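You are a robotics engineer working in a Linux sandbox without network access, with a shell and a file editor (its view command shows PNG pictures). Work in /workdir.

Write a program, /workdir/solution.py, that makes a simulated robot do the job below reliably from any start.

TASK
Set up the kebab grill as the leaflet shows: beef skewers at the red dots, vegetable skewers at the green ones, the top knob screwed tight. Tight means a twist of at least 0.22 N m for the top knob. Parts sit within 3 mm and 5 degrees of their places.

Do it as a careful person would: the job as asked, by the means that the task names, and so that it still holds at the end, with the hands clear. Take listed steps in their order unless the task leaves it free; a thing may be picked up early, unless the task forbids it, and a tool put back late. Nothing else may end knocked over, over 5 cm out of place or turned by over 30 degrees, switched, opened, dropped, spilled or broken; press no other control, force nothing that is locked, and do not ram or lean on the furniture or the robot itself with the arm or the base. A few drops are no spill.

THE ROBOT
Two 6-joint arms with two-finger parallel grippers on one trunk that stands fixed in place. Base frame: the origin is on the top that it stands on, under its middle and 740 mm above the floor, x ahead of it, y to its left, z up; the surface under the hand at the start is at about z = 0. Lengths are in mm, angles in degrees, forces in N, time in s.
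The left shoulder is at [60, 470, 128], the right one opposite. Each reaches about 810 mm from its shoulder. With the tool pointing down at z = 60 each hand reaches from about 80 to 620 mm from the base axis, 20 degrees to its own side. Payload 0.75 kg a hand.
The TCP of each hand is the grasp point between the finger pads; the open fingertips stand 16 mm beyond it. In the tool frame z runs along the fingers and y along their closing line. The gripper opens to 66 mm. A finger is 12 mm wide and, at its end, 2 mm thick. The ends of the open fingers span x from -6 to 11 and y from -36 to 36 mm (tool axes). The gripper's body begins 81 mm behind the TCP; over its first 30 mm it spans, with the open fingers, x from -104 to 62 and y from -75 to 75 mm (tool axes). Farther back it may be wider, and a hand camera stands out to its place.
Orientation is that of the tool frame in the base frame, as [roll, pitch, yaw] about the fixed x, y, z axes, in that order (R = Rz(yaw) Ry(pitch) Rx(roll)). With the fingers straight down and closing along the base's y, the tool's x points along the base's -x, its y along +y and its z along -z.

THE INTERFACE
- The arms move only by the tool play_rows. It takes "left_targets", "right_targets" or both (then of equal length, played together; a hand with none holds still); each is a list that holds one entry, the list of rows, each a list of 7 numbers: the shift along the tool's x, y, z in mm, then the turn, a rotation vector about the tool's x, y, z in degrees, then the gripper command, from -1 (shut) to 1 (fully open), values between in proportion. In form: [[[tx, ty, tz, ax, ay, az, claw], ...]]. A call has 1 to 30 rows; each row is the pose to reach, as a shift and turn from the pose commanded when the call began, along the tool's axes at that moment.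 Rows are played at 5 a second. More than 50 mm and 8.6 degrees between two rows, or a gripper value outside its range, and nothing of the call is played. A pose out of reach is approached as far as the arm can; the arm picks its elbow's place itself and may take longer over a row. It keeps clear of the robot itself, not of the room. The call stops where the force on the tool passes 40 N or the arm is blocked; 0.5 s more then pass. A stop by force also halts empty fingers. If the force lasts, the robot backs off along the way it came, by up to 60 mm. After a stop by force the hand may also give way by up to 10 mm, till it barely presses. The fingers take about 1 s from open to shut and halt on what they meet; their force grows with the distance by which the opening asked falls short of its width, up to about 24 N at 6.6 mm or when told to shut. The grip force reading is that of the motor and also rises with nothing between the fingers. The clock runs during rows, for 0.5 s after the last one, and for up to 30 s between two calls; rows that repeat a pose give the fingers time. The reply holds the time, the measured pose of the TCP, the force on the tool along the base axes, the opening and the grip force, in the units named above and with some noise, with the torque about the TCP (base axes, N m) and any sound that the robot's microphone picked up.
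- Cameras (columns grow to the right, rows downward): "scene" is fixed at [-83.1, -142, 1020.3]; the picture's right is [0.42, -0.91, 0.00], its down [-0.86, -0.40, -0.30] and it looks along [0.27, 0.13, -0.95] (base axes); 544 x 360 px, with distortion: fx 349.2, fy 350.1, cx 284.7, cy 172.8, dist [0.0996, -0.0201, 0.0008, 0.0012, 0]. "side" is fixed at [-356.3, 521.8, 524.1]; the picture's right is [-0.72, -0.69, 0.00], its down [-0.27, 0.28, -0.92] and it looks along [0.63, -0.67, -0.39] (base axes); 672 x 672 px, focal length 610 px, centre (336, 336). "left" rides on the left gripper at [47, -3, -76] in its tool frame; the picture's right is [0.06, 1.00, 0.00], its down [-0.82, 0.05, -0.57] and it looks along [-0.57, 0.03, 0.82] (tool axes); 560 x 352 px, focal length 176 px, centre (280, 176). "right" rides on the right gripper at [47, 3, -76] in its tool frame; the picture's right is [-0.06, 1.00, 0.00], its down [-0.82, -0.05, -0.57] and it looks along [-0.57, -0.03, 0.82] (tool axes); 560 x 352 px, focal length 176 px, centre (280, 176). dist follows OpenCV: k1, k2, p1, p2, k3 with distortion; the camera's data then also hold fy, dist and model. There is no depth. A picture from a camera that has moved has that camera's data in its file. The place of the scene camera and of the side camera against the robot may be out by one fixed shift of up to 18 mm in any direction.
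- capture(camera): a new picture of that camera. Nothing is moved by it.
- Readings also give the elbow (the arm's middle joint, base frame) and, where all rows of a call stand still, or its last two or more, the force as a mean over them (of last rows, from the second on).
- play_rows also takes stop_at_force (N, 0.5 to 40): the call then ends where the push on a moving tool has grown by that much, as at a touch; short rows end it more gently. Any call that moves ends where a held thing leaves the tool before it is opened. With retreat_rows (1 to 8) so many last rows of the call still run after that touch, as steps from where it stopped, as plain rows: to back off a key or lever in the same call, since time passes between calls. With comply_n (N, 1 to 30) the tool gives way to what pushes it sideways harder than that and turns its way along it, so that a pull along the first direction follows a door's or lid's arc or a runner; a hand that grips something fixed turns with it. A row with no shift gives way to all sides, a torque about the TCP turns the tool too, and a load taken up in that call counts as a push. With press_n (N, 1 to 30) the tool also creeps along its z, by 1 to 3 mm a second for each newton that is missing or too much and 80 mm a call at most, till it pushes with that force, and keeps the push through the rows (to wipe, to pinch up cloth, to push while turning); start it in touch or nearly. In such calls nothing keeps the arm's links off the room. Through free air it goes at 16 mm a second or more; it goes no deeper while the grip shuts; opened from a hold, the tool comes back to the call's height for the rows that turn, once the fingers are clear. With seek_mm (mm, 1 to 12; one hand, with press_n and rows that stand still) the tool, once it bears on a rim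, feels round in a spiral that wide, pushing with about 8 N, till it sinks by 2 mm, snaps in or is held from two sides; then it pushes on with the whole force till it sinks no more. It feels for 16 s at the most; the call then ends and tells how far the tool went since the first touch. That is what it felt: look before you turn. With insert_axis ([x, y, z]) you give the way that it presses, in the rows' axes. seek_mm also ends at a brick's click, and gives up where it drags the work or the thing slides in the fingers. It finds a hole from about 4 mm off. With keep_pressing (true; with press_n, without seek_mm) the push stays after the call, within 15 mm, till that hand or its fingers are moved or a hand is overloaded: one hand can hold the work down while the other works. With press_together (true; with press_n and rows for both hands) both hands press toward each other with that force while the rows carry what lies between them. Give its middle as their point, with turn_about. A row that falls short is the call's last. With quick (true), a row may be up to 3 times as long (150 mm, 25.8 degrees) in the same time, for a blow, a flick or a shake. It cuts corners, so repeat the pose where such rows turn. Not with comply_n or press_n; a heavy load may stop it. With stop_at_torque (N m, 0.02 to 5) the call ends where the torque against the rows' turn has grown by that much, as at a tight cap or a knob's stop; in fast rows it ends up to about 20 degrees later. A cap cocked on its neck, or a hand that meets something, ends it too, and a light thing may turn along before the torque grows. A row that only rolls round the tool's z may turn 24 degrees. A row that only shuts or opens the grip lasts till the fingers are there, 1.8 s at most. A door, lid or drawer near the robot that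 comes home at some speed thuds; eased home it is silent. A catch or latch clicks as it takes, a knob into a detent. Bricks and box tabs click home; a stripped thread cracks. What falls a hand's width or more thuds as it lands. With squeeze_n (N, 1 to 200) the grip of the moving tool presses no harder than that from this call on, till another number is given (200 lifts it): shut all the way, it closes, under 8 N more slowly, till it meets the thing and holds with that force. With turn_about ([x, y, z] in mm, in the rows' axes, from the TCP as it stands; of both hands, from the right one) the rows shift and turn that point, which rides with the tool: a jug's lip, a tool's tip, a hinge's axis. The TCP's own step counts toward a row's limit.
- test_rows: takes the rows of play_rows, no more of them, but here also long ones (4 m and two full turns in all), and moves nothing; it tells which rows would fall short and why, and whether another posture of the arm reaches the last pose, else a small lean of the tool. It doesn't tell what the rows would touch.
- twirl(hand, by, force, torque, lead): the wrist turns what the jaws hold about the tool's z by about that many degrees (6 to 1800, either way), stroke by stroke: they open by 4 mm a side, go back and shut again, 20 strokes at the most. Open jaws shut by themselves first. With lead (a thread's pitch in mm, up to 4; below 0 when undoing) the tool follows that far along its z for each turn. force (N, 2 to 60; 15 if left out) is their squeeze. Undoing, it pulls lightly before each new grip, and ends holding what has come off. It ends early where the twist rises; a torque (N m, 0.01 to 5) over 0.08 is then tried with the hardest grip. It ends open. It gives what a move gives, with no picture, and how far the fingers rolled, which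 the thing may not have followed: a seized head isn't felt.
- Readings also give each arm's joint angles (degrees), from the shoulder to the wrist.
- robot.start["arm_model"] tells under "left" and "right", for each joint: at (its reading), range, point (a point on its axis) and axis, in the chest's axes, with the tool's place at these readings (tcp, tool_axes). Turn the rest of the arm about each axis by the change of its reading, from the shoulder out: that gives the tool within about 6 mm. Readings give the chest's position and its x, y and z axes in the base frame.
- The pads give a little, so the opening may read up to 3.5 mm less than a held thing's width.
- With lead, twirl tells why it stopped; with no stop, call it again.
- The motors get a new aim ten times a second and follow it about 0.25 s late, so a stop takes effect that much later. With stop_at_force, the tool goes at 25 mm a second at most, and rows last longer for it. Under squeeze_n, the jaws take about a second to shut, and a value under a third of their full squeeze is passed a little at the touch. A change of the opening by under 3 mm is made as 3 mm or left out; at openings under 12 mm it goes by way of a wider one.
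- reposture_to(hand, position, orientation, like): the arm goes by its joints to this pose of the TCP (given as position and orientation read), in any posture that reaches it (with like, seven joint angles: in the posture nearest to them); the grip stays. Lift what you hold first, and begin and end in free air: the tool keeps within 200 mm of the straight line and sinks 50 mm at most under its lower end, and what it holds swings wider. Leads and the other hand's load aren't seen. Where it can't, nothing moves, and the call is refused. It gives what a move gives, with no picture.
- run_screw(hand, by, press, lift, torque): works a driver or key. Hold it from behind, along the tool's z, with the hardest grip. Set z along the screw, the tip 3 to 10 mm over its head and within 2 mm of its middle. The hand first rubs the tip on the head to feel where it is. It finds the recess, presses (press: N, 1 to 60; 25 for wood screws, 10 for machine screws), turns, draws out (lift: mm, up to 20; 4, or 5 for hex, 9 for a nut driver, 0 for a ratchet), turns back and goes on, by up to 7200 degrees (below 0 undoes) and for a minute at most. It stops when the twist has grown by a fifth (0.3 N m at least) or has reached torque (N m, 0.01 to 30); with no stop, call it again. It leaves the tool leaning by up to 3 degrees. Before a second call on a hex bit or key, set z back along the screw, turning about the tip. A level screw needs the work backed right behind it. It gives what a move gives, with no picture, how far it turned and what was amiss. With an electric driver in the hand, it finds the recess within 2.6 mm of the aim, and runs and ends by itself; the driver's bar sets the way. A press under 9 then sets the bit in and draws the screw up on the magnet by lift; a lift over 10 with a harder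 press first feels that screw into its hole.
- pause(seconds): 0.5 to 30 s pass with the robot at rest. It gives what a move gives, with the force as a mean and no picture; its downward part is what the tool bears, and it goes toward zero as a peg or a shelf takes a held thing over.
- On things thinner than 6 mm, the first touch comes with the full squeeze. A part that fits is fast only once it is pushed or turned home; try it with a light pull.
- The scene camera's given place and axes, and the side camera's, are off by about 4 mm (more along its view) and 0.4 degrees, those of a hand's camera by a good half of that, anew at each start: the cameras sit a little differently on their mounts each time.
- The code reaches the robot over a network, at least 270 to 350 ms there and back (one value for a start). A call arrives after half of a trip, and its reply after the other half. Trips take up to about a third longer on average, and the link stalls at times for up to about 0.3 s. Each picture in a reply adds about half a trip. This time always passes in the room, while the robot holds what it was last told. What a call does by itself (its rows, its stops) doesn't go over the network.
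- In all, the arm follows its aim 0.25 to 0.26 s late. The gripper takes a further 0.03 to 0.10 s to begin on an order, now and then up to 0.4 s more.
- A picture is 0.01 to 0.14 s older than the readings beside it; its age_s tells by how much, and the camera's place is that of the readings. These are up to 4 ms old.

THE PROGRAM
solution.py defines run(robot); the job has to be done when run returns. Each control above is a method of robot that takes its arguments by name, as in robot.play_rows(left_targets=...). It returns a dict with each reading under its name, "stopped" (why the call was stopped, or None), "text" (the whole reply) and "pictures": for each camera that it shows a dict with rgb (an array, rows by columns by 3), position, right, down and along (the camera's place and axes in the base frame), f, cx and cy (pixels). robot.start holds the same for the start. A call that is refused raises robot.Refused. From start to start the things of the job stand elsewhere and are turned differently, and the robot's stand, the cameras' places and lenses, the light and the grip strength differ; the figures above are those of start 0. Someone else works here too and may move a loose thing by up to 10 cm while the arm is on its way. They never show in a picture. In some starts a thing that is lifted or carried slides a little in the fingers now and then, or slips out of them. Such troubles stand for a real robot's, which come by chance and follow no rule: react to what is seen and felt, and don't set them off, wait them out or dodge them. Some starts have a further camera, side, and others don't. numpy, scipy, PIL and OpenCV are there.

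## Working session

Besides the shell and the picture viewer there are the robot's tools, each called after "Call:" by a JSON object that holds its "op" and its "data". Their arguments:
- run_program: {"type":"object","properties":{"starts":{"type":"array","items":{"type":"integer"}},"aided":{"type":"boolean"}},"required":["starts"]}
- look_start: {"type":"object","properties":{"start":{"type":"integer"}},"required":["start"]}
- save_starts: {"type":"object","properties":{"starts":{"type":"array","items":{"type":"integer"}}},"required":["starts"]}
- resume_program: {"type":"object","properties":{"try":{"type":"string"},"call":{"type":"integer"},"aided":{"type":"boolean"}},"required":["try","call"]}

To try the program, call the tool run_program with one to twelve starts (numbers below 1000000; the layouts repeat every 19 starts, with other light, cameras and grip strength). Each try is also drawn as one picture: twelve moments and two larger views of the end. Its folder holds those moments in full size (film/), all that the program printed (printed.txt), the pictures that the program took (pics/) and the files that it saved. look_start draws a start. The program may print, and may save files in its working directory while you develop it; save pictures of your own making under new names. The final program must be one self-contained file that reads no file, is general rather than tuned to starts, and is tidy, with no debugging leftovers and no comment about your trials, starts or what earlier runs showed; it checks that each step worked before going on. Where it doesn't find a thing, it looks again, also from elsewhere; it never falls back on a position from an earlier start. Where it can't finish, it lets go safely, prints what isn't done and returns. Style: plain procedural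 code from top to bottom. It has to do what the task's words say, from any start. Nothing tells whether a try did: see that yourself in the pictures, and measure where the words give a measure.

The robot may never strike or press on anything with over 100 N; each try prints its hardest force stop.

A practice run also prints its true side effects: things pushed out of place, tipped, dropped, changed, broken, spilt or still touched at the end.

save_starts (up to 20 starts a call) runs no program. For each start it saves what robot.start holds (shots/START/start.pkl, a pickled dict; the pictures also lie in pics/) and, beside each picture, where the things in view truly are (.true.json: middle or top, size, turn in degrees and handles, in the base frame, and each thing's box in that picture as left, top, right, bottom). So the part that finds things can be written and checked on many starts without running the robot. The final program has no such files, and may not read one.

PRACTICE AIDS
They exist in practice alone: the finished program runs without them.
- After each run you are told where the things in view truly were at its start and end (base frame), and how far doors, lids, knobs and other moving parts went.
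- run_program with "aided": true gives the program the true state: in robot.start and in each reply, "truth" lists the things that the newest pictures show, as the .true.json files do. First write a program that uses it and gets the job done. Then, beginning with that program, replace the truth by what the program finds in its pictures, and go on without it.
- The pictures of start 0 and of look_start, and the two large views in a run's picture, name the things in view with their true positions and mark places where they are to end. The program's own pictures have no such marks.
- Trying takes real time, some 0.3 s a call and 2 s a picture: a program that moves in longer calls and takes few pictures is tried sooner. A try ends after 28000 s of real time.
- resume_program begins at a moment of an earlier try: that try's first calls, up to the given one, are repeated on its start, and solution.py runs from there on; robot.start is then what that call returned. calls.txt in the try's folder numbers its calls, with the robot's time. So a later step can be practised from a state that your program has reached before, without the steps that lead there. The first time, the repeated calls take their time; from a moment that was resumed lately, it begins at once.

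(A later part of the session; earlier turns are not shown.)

View /workdir/view/m0.png

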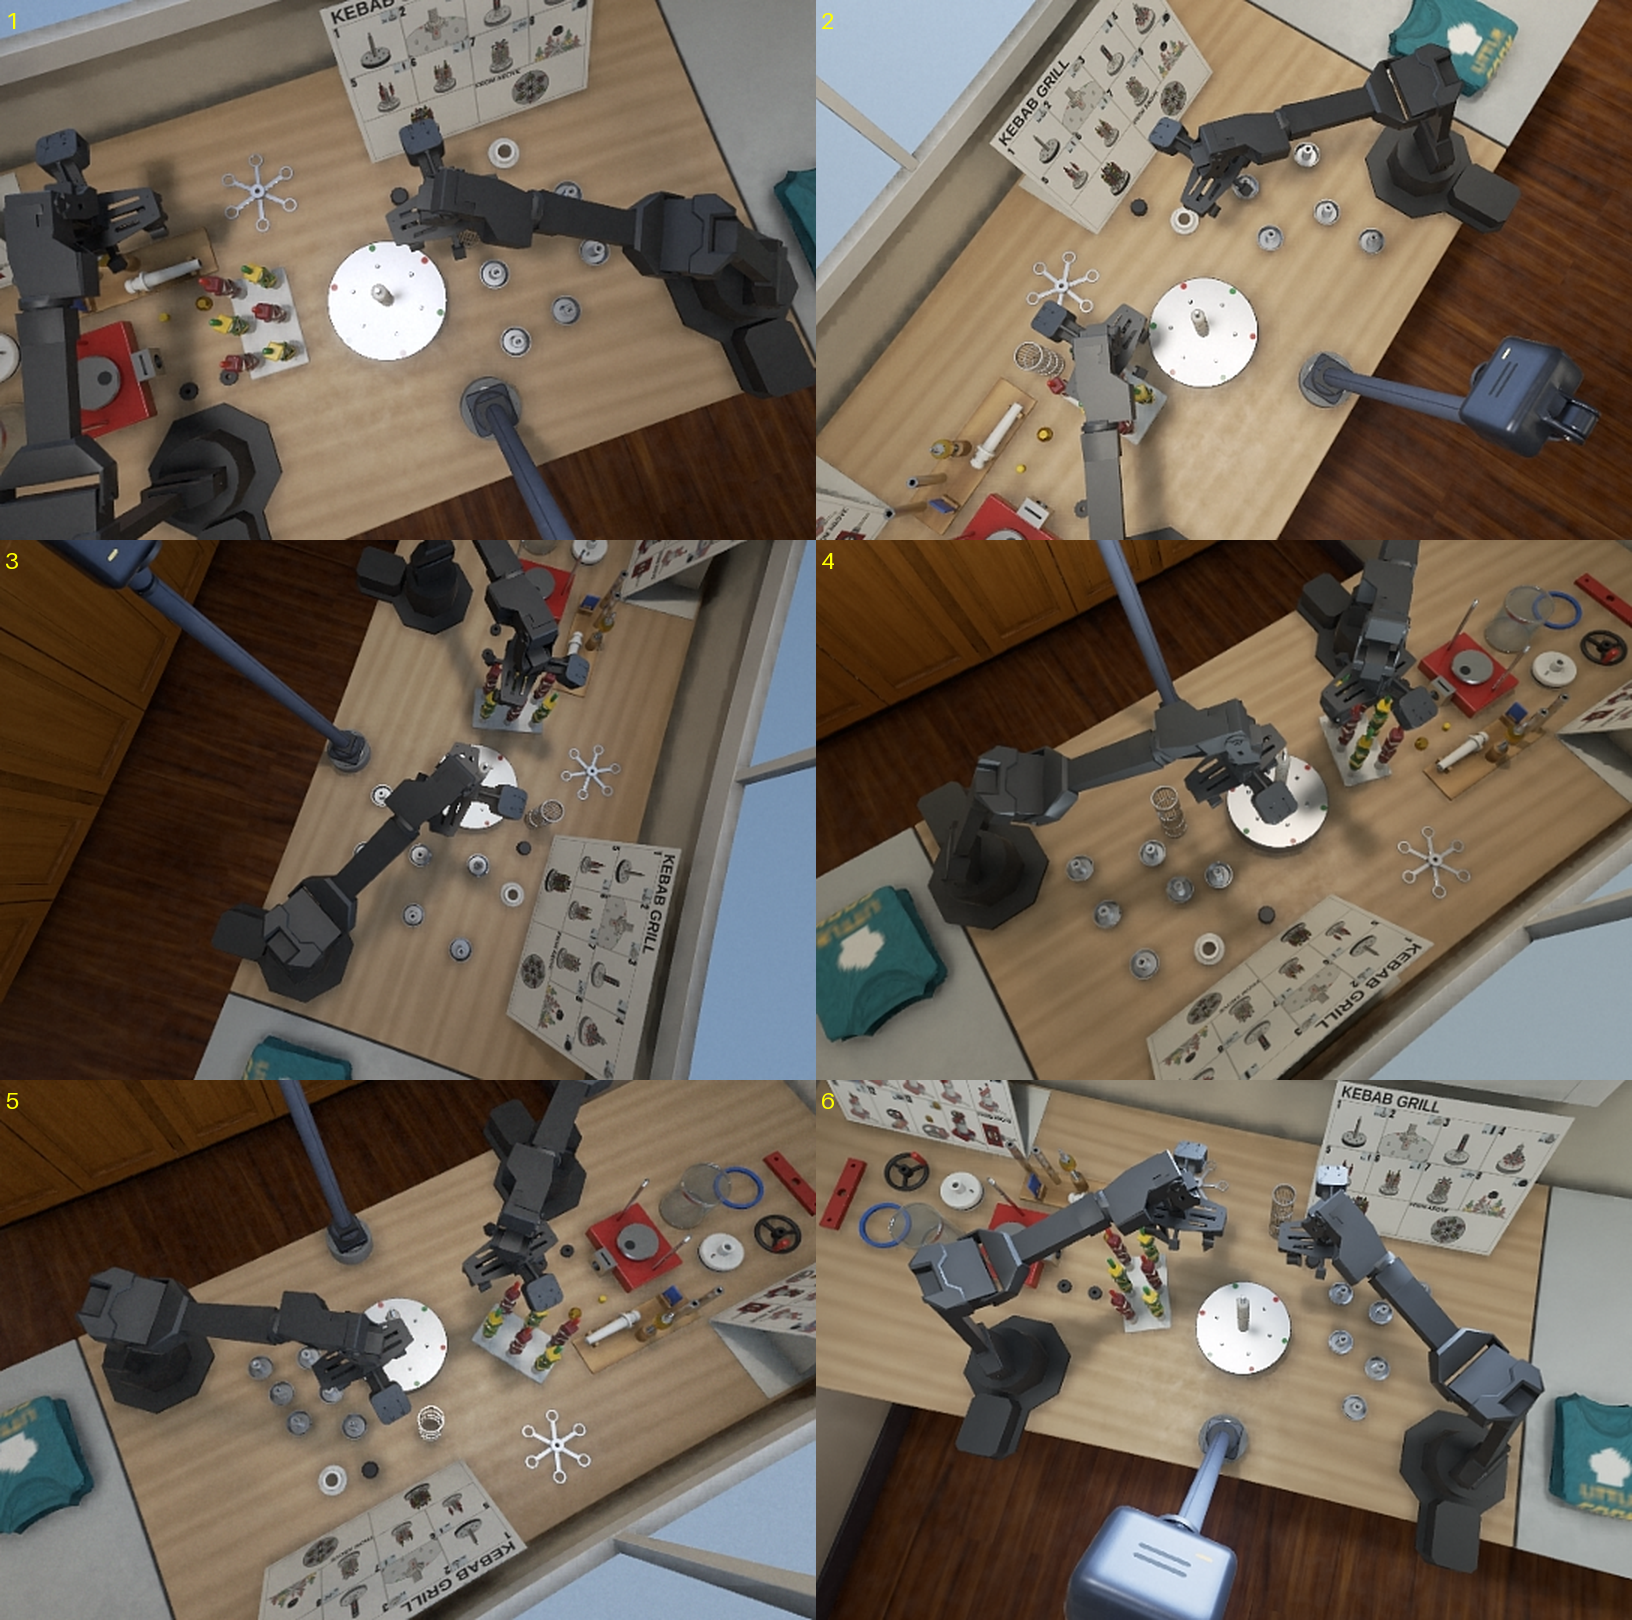

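View /workdir/view/m1.png

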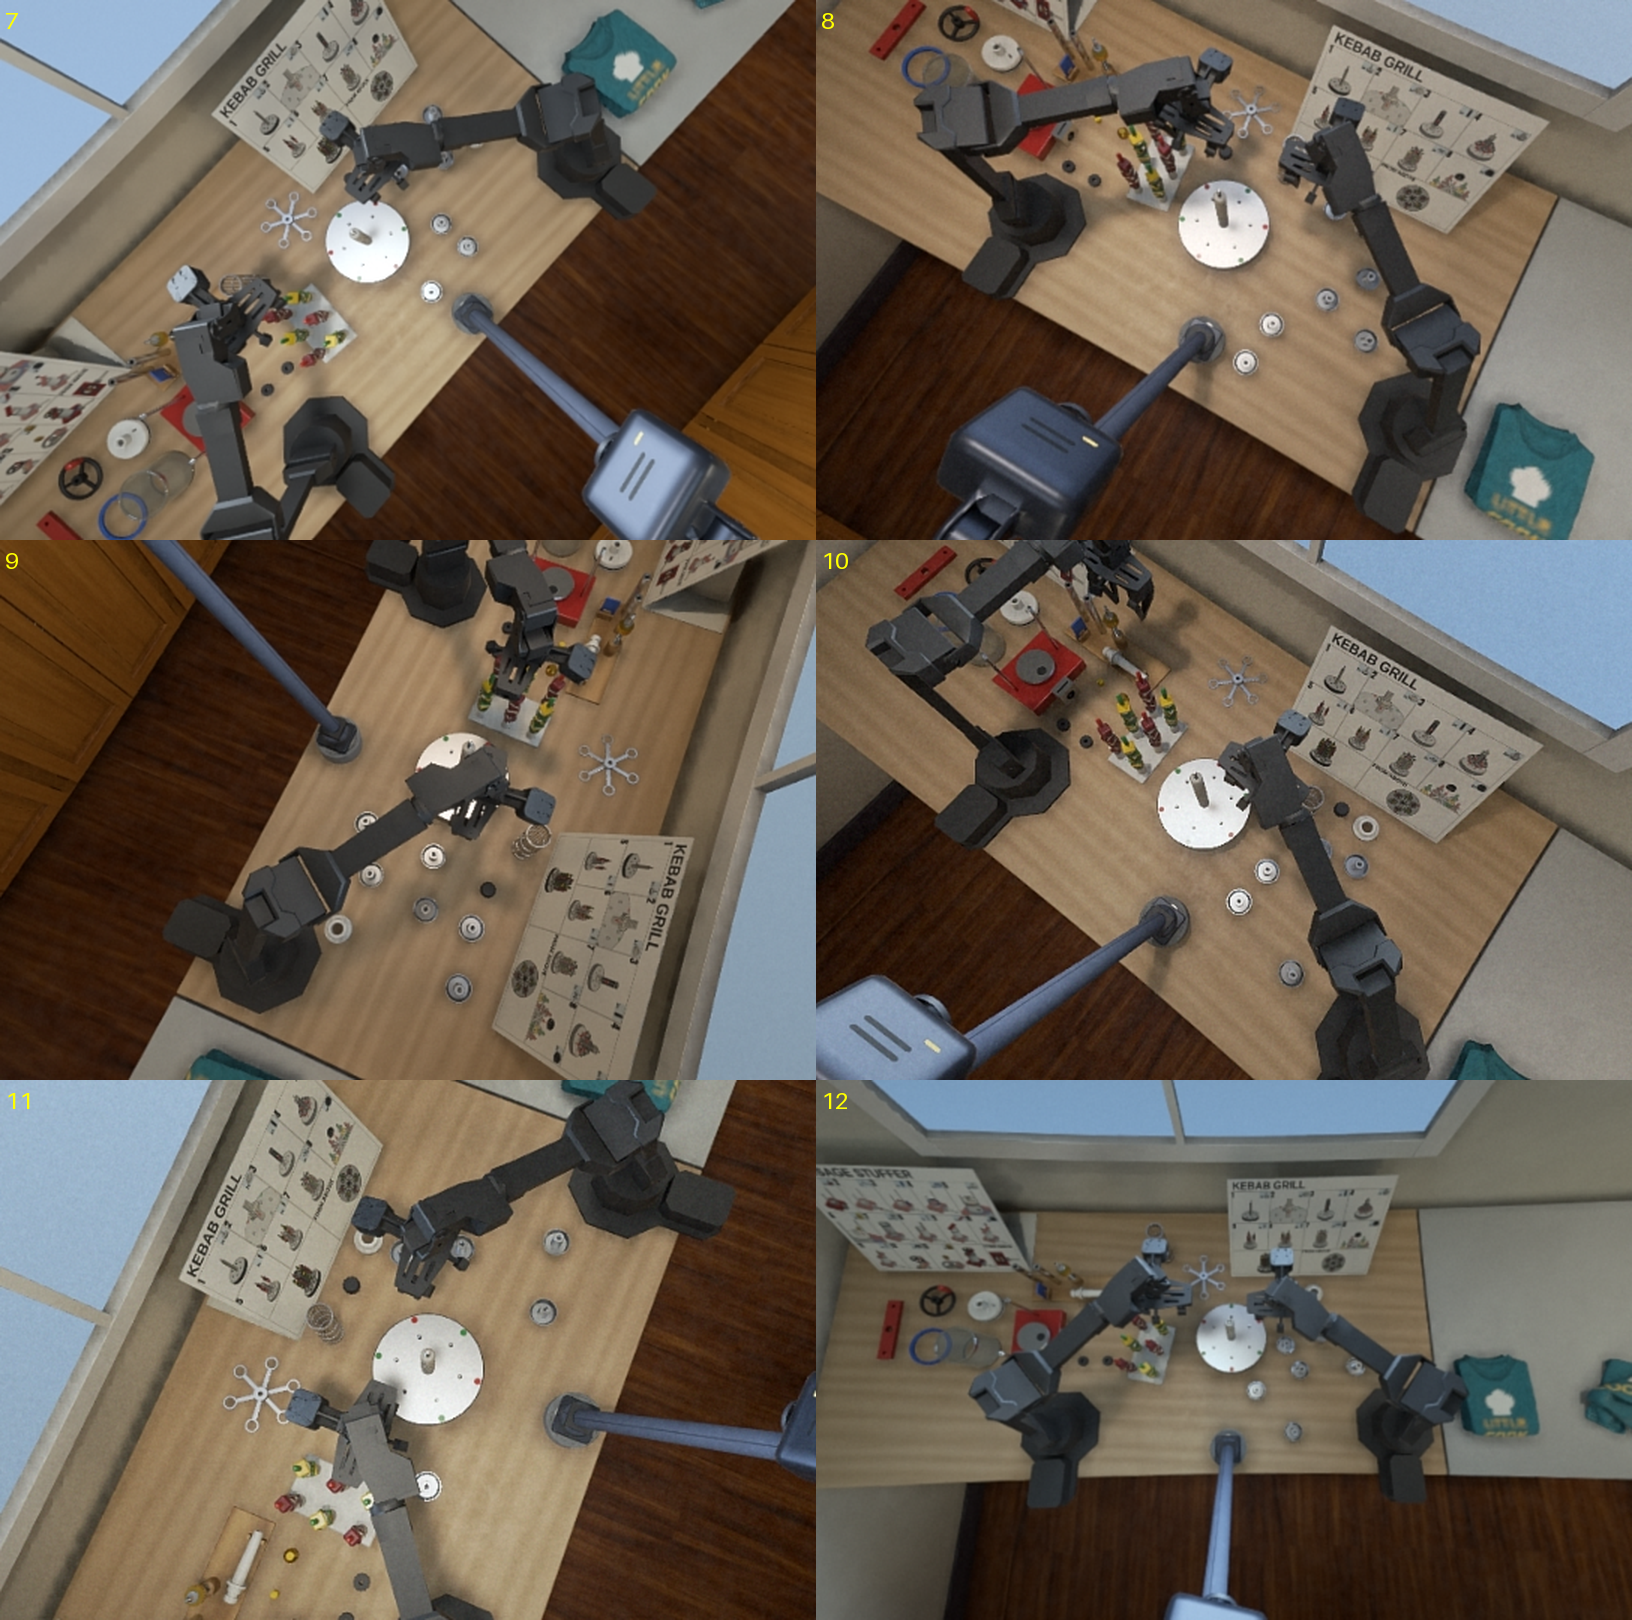

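View /workdir/view/m2.png

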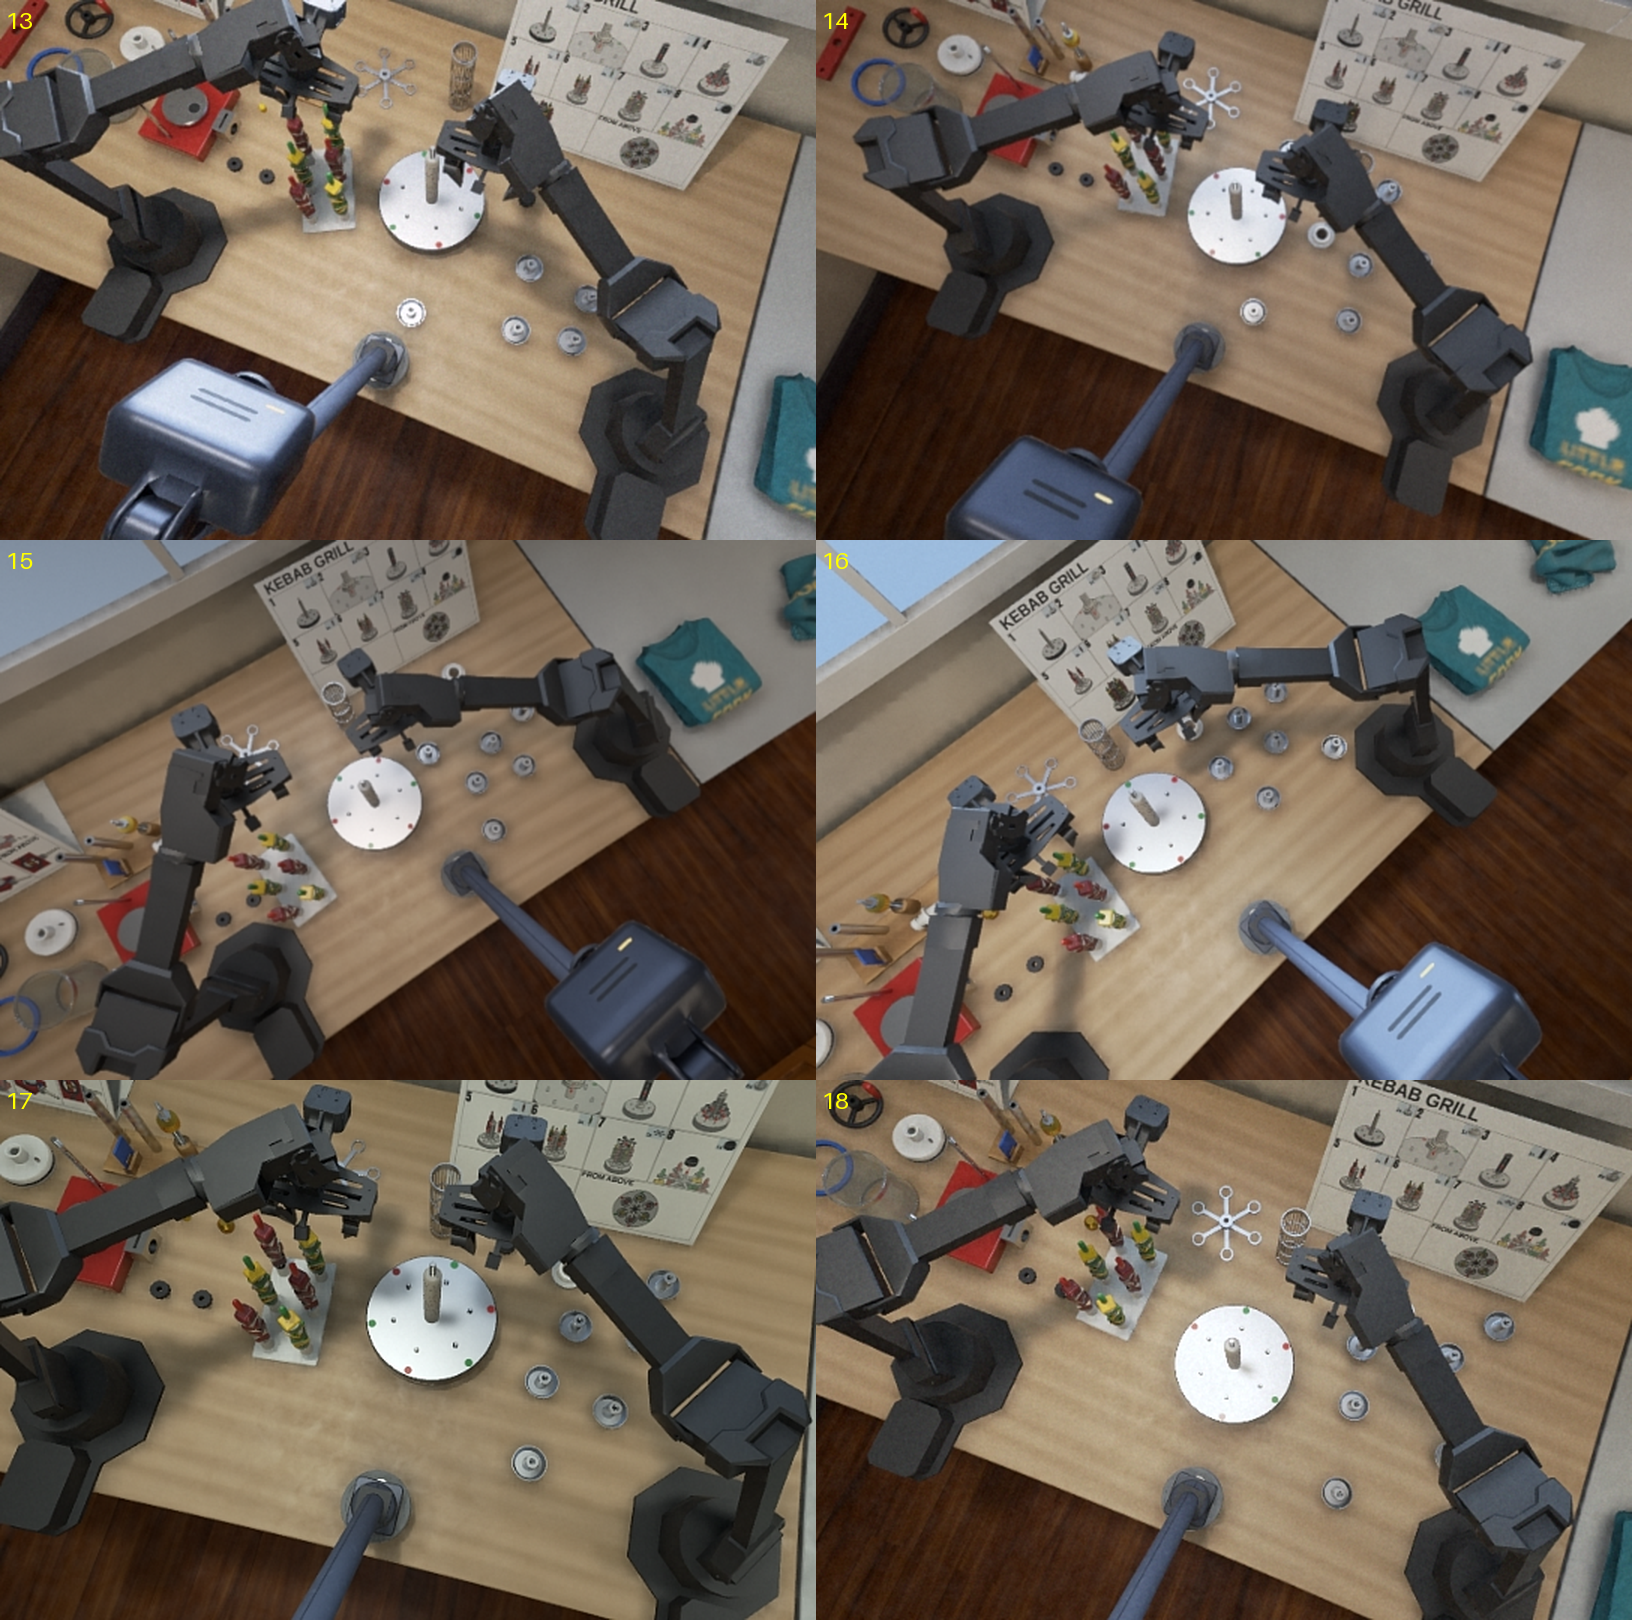

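```bash
cd /workdir; cat > solution.py <<'EOF'
import numpy as np, pickle
from scipy.spatial.transform import Rotation as Rot
def pose(r,h):
    T=np.eye(4); T[:3,:3]=Rot.from_euler('xyz',r[h+'_orientation'],degrees=True).as_matrix(); T[:3,3]=r[h+'_position']; return T
def mk(p,R):
    T=np.eye(4);T[:3,:3]=R;T[:3,3]=p;return T
DOWN=np.diag([-1.,1,-1])
def run(robot):
    r=robot.start
    cmd={h:pose(r,h) for h in('left','right')}
    log=[]
    def go(h,T,g=1,step=30,rs=6):
        D=np.linalg.inv(cmd[h])@T
        rv=Rot.from_matrix(D[:3,:3]).as_rotvec(degrees=True)
        n=int(max(1,np.ceil(np.linalg.norm(D[:3,3])/step),np.ceil(np.linalg.norm(rv)/rs)))
        rows=[list(D[:3,3]*i/n)+list(rv*i/n)+[g] for i in range(1,n+1)]
        rows+= [rows[-1]]*2
        r=robot.play_rows(**{h+'_targets':[rows]})
        cmd[h]=T
        print('cmd',h,T[:3,3],Rot.from_matrix(T[:3,:3]).as_euler('xyz',degrees=True).round(1),'->',r[h+'_position'],r[h+'_orientation'],r[h+'_force'],r['clock'],r['stopped'],list(r['pictures']))
        return r
    def Ry(a): return Rot.from_euler('y',a,degrees=True).as_matrix()
    def Rz(a): return Rot.from_euler('z',a,degrees=True).as_matrix()
    r=go('right',mk([330,-200,290],DOWN)); print(r['text']); print({k:v for k,v in r.items() if k not in('text','pictures')})
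    r=robot.capture(camera='right'); print(r['text']); print(list(r))
    r=go('right',mk([500,-200,220],Ry(-10)@DOWN)); r=robot.capture(camera='right')
    r=go('right',mk([560,-140,170],Ry(-20)@DOWN)); r=robot.capture(camera='right')
    r=go('right',mk([560,-260,170],Ry(-20)@DOWN)); r=robot.capture(camera='right')
    r=go('right',mk([450,-193,70],DOWN)); r=robot.capture(camera='right')
    r=go('right',mk([245,-218,80],DOWN)); r=robot.capture(camera='right')
    r=go('right',mk([245,-218,50],DOWN)); r=robot.capture(camera='right')
    r=go('right',mk([245,-218,290],DOWN)); 
    r=go('left',mk([301,185,290],DOWN)); 
    r=go('left',mk([478,203,290],DOWN)); r=robot.capture(camera='left')
    r=go('left',mk([478,203,60],DOWN)); r=robot.capture(camera='left')
    r=go('left',mk([478,203,290],DOWN));
    r=go('left',mk([310,-8,290],DOWN)); r=robot.capture(camera='left')
    r=robot.capture(camera='scene');r=robot.capture(camera='side')
EOF
```

```text
(no output)
```

Call:
{"op": "run_program", "data": {"starts": [0], "aided": true}}

```text
start 0: the program ran to its end; ended at 37 s after 25 calls; force stops 0; side effects: none; picture: runs/002_start0/film.png
truly, at the start (base frame, mm): kebab grill base middle [310.0, -8.0, 127.0], turned -89.0 degrees; heater collar middle [470.0, -193.0, 10.0], turned -79.0 degrees; heater guard middle [482.0, 81.0, 82.0], turned 88.0 degrees; drip cup middle [156.0, -282.0, 21.0], turned -40.0 degrees; beef skewer middle [181.0, 241.0, 107.0], turned -70.0 degrees; drip cup middle [235.0, -370.0, 21.0], turned 145.0 degrees; vegetable skewer middle [202.0, 182.0, 107.0], turned -70.0 degrees; drip cup middle [408.0, -336.0, 21.0], turned -175.0 degrees; beef skewer middle [261.0, 203.0, 107.0], turned -70.0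 degrees; drip cup middle [245.0, -218.0, 21.0], turned 139.0 degrees; vegetable skewer middle [240.0, 262.0, 107.0], turned -70.0 degrees; drip cup middle [331.0, -214.0, 21.0], turned -30.0 degrees; beef skewer middle [298.0, 283.0, 107.0], turned -70.0 degrees; drip cup middle [143.0, -20.0, 21.0], turned -140.0 degrees; vegetable skewer middle [319.0, 225.0, 107.0], turned -70.0 degrees; top star middle [478.0, 203.0, 8.0], turned 101.0 degrees
truly, at the end (base frame, mm): kebab grill base middle [310.0, -8.0, 127.0], turned -89.0 degrees; heater collar middle [470.0, -193.0, 10.0], turned -79.0 degrees; heater guard middle [482.0, 81.0, 82.0], turned 88.0 degrees; drip cup middle [156.0, -282.0, 21.0], turned -40.0 degrees; beef skewer middle [181.0, 241.0, 107.0], turned -70.0 degrees; drip cup middle [235.0, -370.0, 21.0], turned 145.0 degrees; vegetable skewer middle [202.0, 182.0, 107.0], turned -70.0 degrees; drip cup middle [408.0, -336.0, 21.0], turned -175.0 degrees; beef skewer middle [261.0, 203.0, 107.0], turned -70.0 degrees; drip cup middle [245.0, -218.0, 21.0], turned 139.0 degrees; vegetable skewer middle [240.0, 262.0, 107.0], turned -70.0 degrees; drip cup middle [331.0, -214.0, 21.0], turned -30.0 degrees; beef skewer middle [298.0, 283.0, 107.0], turned -70.0 degrees; drip cup middle [143.0, -20.0, 21.0], turned -140.0 degrees; vegetable skewer middle [319.0, 225.0, 107.0], turned -70.0 degrees; top star middle [478.0, 203.0, 8.0], turned 101.0 degrees
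'name': 'drip cup', 'centre': [245.0, -218.0, 21.0], 'size': [52.0, 49.0, 42.0], 'yaw': 139.0, 'tilt': 0, 'foot_top_z': [0.0, 42.0]}, {'name': 'vegetable skewer', 'centre': [240.0, 262.0, 107.0], 'size': [27.0, 26.0, 190.0], 'yaw': -70.0, 'tilt': 1, 'foot_top_z': [12.0, 202.0]}, {'name': 'drip cup', 'centre': [331.0, -214.0, 21.0], 'size': [52.0, 49.0, 42.0], 'yaw': -30.0, 'tilt': 0, 'foot_top_z': [0.0, 42.0]}, {'name': 'beef skewer', 'centre': [298.0, 283.0, 107.0], 'size': [27.0, 26.0, 190.0], 'yaw': -70.0, 'tilt': 1, 'foot_top_z': [12.0, 202.0]}, {'name': 'drip cup', 'centre': [143.0, -20.0, 21.0], 'size': [52.0, 49.0, 42.0], 'yaw': -140.0, 'tilt': 0, 'foot_top_z': [0.0, 42.0]}, {'name': 'vegetable skewer', 'centre': [319.0, 225.0, 107.0], 'size': [27.0, 26.0, 190.0], 'yaw': -70.0, 'tilt': 1, 'foot_top_z': [12.0, 202.0]}, {'name': 'top star', 'centre': [478.0, 203.0, 8.0], 'size': [128.0, 145.0, 16.0], 'yaw': 101.0, 'tilt': 0, 'foot_top_z': [0.0, 16.0]}]}
taken
['stopped', 'text', 'taken', 'truth', 'pictures']
cmd right [ 500. -200.  220.] [180.  10. 180.] -> [496.7, -198.6, 219.8] [179.4, 9.3, -179.9] [-2.9, -1.9, -1.4] 5.4 None []
cmd right [ 560. -140.  170.] [180.  20. 180.] -> [558.5, -141.6, 168.5] [179.6, 19.1, 179.9] [-5.7, -5.2, -1.3] 8.1 None []
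cmd right [ 560. -260.  170.] [180.  20. 180.] -> [560.6, -257.2, 158.5] [179.6, 18.5, 179.7] [4.6, 2.3, 0.8] 10.9 None []
cmd right [ 450. -193.   70.] [180.   0. 180.] -> [452.6, -191.1, 74.9] [179.1, 0.2, -179.8] [0.8, 0.2, 1.3] 14.0 None []
cmd right [ 245. -218.   80.] [180.   0. 180.] -> [247.8, -216.2, 78.2] [179.8, -0.4, -180.0] [1.8, 2.7, -0.5] 17.4 None []
cmd right [ 245. -218.   50.] [180.   0. 180.] -> [247.5, -216.4, 55.3] [179.0, 0.2, 179.9] [1.3, -0.2, 1.5] 19.4 None []
cmd right [ 245. -218.  290.] [180.   0. 180.] -> [243.3, -220.7, 290.2] [179.6, -0.3, 179.9] [-0.9, -3.1, -2.1] 22.9 None []
cmd left [301. 185. 290.] [180.   0. 180.] -> [299.3, 187.4, 290.2] [-179.9, 0.0, 179.8] [-1.2, 3.2, -2.1] 24.7 None []
cmd left [478. 203. 290.] [180.   0. 180.] -> [463.0, 201.4, 290.9] [-179.9, -0.3, -179.7] [-2.2, 0.9, -1.0] 26.8 None []
cmd left [478. 203.  60.] [180.   0. 180.] -> [463.5, 199.2, 63.7] [-179.6, 0.2, -179.9] [-0.3, 0.8, 1.1] 30.3 None []
cmd left [478. 203. 290.] [180.   0. 180.] -> [463.3, 201.4, 289.4] [-179.9, -0.3, -179.8] [-2.9, 2.4, -1.3] 33.7 None []
cmd left [310.  -8. 290.] [180.   0. 180.] -> [399.3, 123.9, 291.5] [-179.9, -0.2, 179.6] [-0.7, 1.3, -0.3] 35.4 None []
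```

```bash
cd /workdir; ls -R runs/002_start0; cut -c1-700 runs/002_start0/printed.txt | head -60; cat runs/002_start0/calls.txt | cut -c1-250
```

```text
runs/002_start0:
calls.txt
film
film.png
pics
printed.txt
solution.py

runs/002_start0/film:
00_0s.png
01_5s.png
02_5s.png
03_11s.png
04_17s.png
05_23s.png
06_23s.png
07_30s.png
08_35s.png
09_36s.png
10_36s.png
11_37s.png

runs/002_start0/pics:
000_left.json
000_left.png
000_right.json
000_right.png
000_scene.json
000_scene.png
000_side.json
000_side.png
002_right.json
002_right.png
005_right.json
005_right.png
007_right.json
007_right.png
010_right.json
010_right.png
012_right.json
012_right.png
015_right.json
015_right.png
017_right.json
017_right.png
022_left.json
022_left.png
025_left.json
025_left.png
029_left.json
029_left.png
030_scene.json
030_scene.png
031_side.json
031_side.png
cmd right [ 330. -200.  290.] [180.   0. 180.] -> [329.0, -197.9, 285.9] [-179.9, -0.5, -180.0] [3.0, 2.8, 2.5] 2.2 None []
clock: 2.2
left_position: [301.3, 186.0, 241.0]
left_orientation: [179.1, -0.6, 179.8]
left_force: [-1.0, 1.6, -0.9]
left_mean force: [-0.74, 0.82, -0.68]
left_moment: [-0.05, -0.02, 0.0]
left_opening: 66.1
left_grasp_force: 0.1
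left_joint angles: [49.7, 3.4, 0.0, 83.4, -0.1, 94.4, 49.4]
left_elbow: [109.9, 411.1, 423.9]
right_position: [329.0, -197.9, 285.9]
right_orientation: [-179.9, -0.5, -180.0]
right_force: [3.0, 2.8, 2.5]
right_mean force: [3.08, 3.23, 2.05]
right_moment: [-0.07, 0.02, -0.05]
right_opening: 66.1
right_grasp_force: 0.1
right_joint angles: [45.2, 6.2, 0.0, 71.1, 0.3, 103.1, 45.3]
right_elbow: [123.9, -405.1, 420.0]
right joints allow a turn about the tool's z of: [130.0, -220.0]
chest position: [-0.0, 0.2, 127.9]
chest axes: [[1.0, 0.0, 0.0], [0.0, 1.0, 0.0], [0.0, 0.0, 1.0]]
{'stopped': None, 'clock': 2.2, 'left_position': [301.3, 186.0, 241.0], 'left_orientation': [179.1, -0.6, 179.8], 'left_force': [-1.0, 1.6, -0.9], 'left_mean force': [-0.74, 0.82, -0.68], 'left_moment': [-0.05, -0.02, 0.0], 'left_opening': 66.1, 'left_grasp_force': 0.1, 'left_joint angles': [49.7, 3.4, 0.0, 83.4, -0.1, 94.4, 49.4], 'left_elbow': [109.9, 411.1, 423.9], 'right_position': [329.0, -197.9, 285.9], 'right_orientation': [-179.9, -0.5, -180.0], 'right_force': [3.0, 2.8, 2.5], 'right_mean force': [3.08, 3.23, 2.05], 'right_moment': [-0.07, 0.02, -0.05], 'right_opening': 66.1, 'right_grasp_force': 0.1, 'right_joint angles': [45.2, 6.2, 0.0, 71.1, 0.3, 103.1, 45.3], 'right_elbow': [123
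taken
['stopped', 'text', 'taken', 'truth', 'pictures']
cmd right [ 500. -200.  220.] [180.  10. 180.] -> [496.7, -198.6, 219.8] [179.4, 9.3, -179.9] [-2.9, -1.9, -1.4] 5.4 None []
cmd right [ 560. -140.  170.] [180.  20. 180.] -> [558.5, -141.6, 168.5] [179.6, 19.1, 179.9] [-5.7, -5.2, -1.3] 8.1 None []
cmd right [ 560. -260.  170.] [180.  20. 180.] -> [560.6, -257.2, 158.5] [179.6, 18.5, 179.7] [4.6, 2.3, 0.8] 10.9 None []
cmd right [ 450. -193.   70.] [180.   0. 180.] -> [452.6, -191.1, 74.9] [179.1, 0.2, -179.8] [0.8, 0.2, 1.3] 14.0 None []
cmd right [ 245. -218.   80.] [180.   0. 180.] -> [247.8, -216.2, 78.2] [179.8, -0.4, -180.0] [1.8, 2.7, -0.5] 17.4 None []
cmd right [ 245. -218.   50.] [180.   0. 180.] -> [247.5, -216.4, 55.3] [179.0, 0.2, 179.9] [1.3, -0.2, 1.5] 19.4 None []
cmd right [ 245. -218.  290.] [180.   0. 180.] -> [243.3, -220.7, 290.2] [179.6, -0.3, 179.9] [-0.9, -3.1, -2.1] 22.9 None []
cmd left [301. 185. 290.] [180.   0. 180.] -> [299.3, 187.4, 290.2] [-179.9, 0.0, 179.8] [-1.2, 3.2, -2.1] 24.7 None []
cmd left [478. 203. 290.] [180.   0. 180.] -> [463.0, 201.4, 290.9] [-179.9, -0.3, -179.7] [-2.2, 0.9, -1.0] 26.8 None []
cmd left [478. 203.  60.] [180.   0. 180.] -> [463.5, 199.2, 63.7] [-179.6, 0.2, -179.9] [-0.3, 0.8, 1.1] 30.3 None []
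cmd left [478. 203. 290.] [180.   0. 180.] -> [463.3, 201.4, 289.4] [-179.9, -0.3, -179.8] [-2.9, 2.4, -1.3] 33.7 None []
cmd left [310.  -8. 290.] [180.   0. 180.] -> [399.3, 123.9, 291.5] [-179.9, -0.2, 179.6] [-0.7, 1.3, -0.3] 35.4 None []
1 2.2 s play_rows
2 2.6 s capture
3 5.4 s play_rows
4 5.7 s capture
5 8.1 s play_rows
6 8.4 s capture
7 10.9 s play_rows
8 11.2 s capture
9 14.0 s play_rows
10 14.5 s capture
11 17.4 s play_rows
12 17.7 s capture
13 19.4 s play_rows
14 19.8 s capture
15 22.9 s play_rows
16 24.7 s play_rows
17 26.8 s play_rows
18 27.2 s capture
19 30.3 s play_rows
20 30.6 s capture
21 33.7 s play_rows
22 35.4 s play_rows
23 35.7 s capture
24 36.2 s capture
25 36.8 s capture
```

View /workdir/runs/002_start0/film.png

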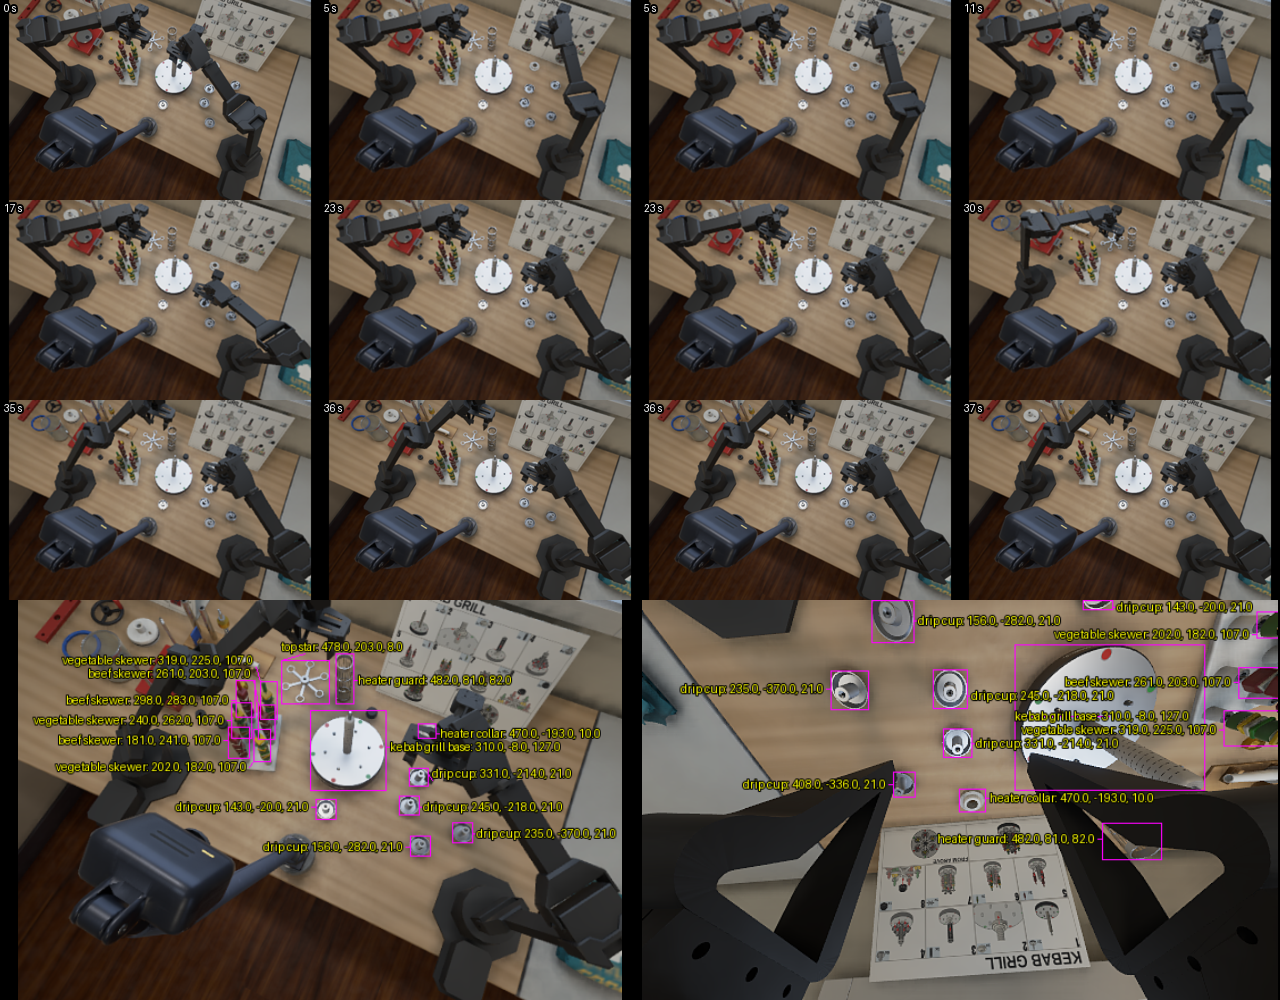

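```bash
cd /workdir; cat > v.py <<'EOF'
import sys
from PIL import Image, ImageDraw
def sheet(paths,out,scale=2,cols=2,crop=None,rot=True,labels=None):
    ims=[]
    for k,p in enumerate(paths):
        im=Image.open(p).convert('RGB') if isinstance(p,str) else Image.fromarray(p)
        c=crop[k] if isinstance(crop,list) else crop
        if c: im=im.crop(c)
        if rot and (not isinstance(p,str) or 'left' in p or 'right' in p): im=im.rotate(180)
        im=im.resize((int(im.width*scale),int(im.height*scale)),Image.BICUBIC)
        ImageDraw.Draw(im).text((3,3),labels[k] if labels else (p.split('/')[-1] if isinstance(p,str) else str(k)),fill=(255,255,0),font_size=14)
        ims.append(im)
    w=max(i.width for i in ims);h=max(i.height for i in ims)
    W=Image.new('RGB',(w*min(cols,len(ims)),h*((len(ims)+cols-1)//cols)))
    for i,im in enumerate(ims): W.paste(im,((i%cols)*w,(i//cols)*h))
    W.save(out)
EOF
python3 -c "
from v import *
d='runs/002_start0/pics/'
sheet([d+'007_right.png',d+'010_right.png'],'view/a.png',3,1,crop=(60,90,500,352))
sheet([d+'012_right.png',d+'017_right.png',d+'025_left.png',d+'029_left.png'],'view/b.png',2,2,crop=(80,0,480,260))
"
```

```text
(no output)
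```

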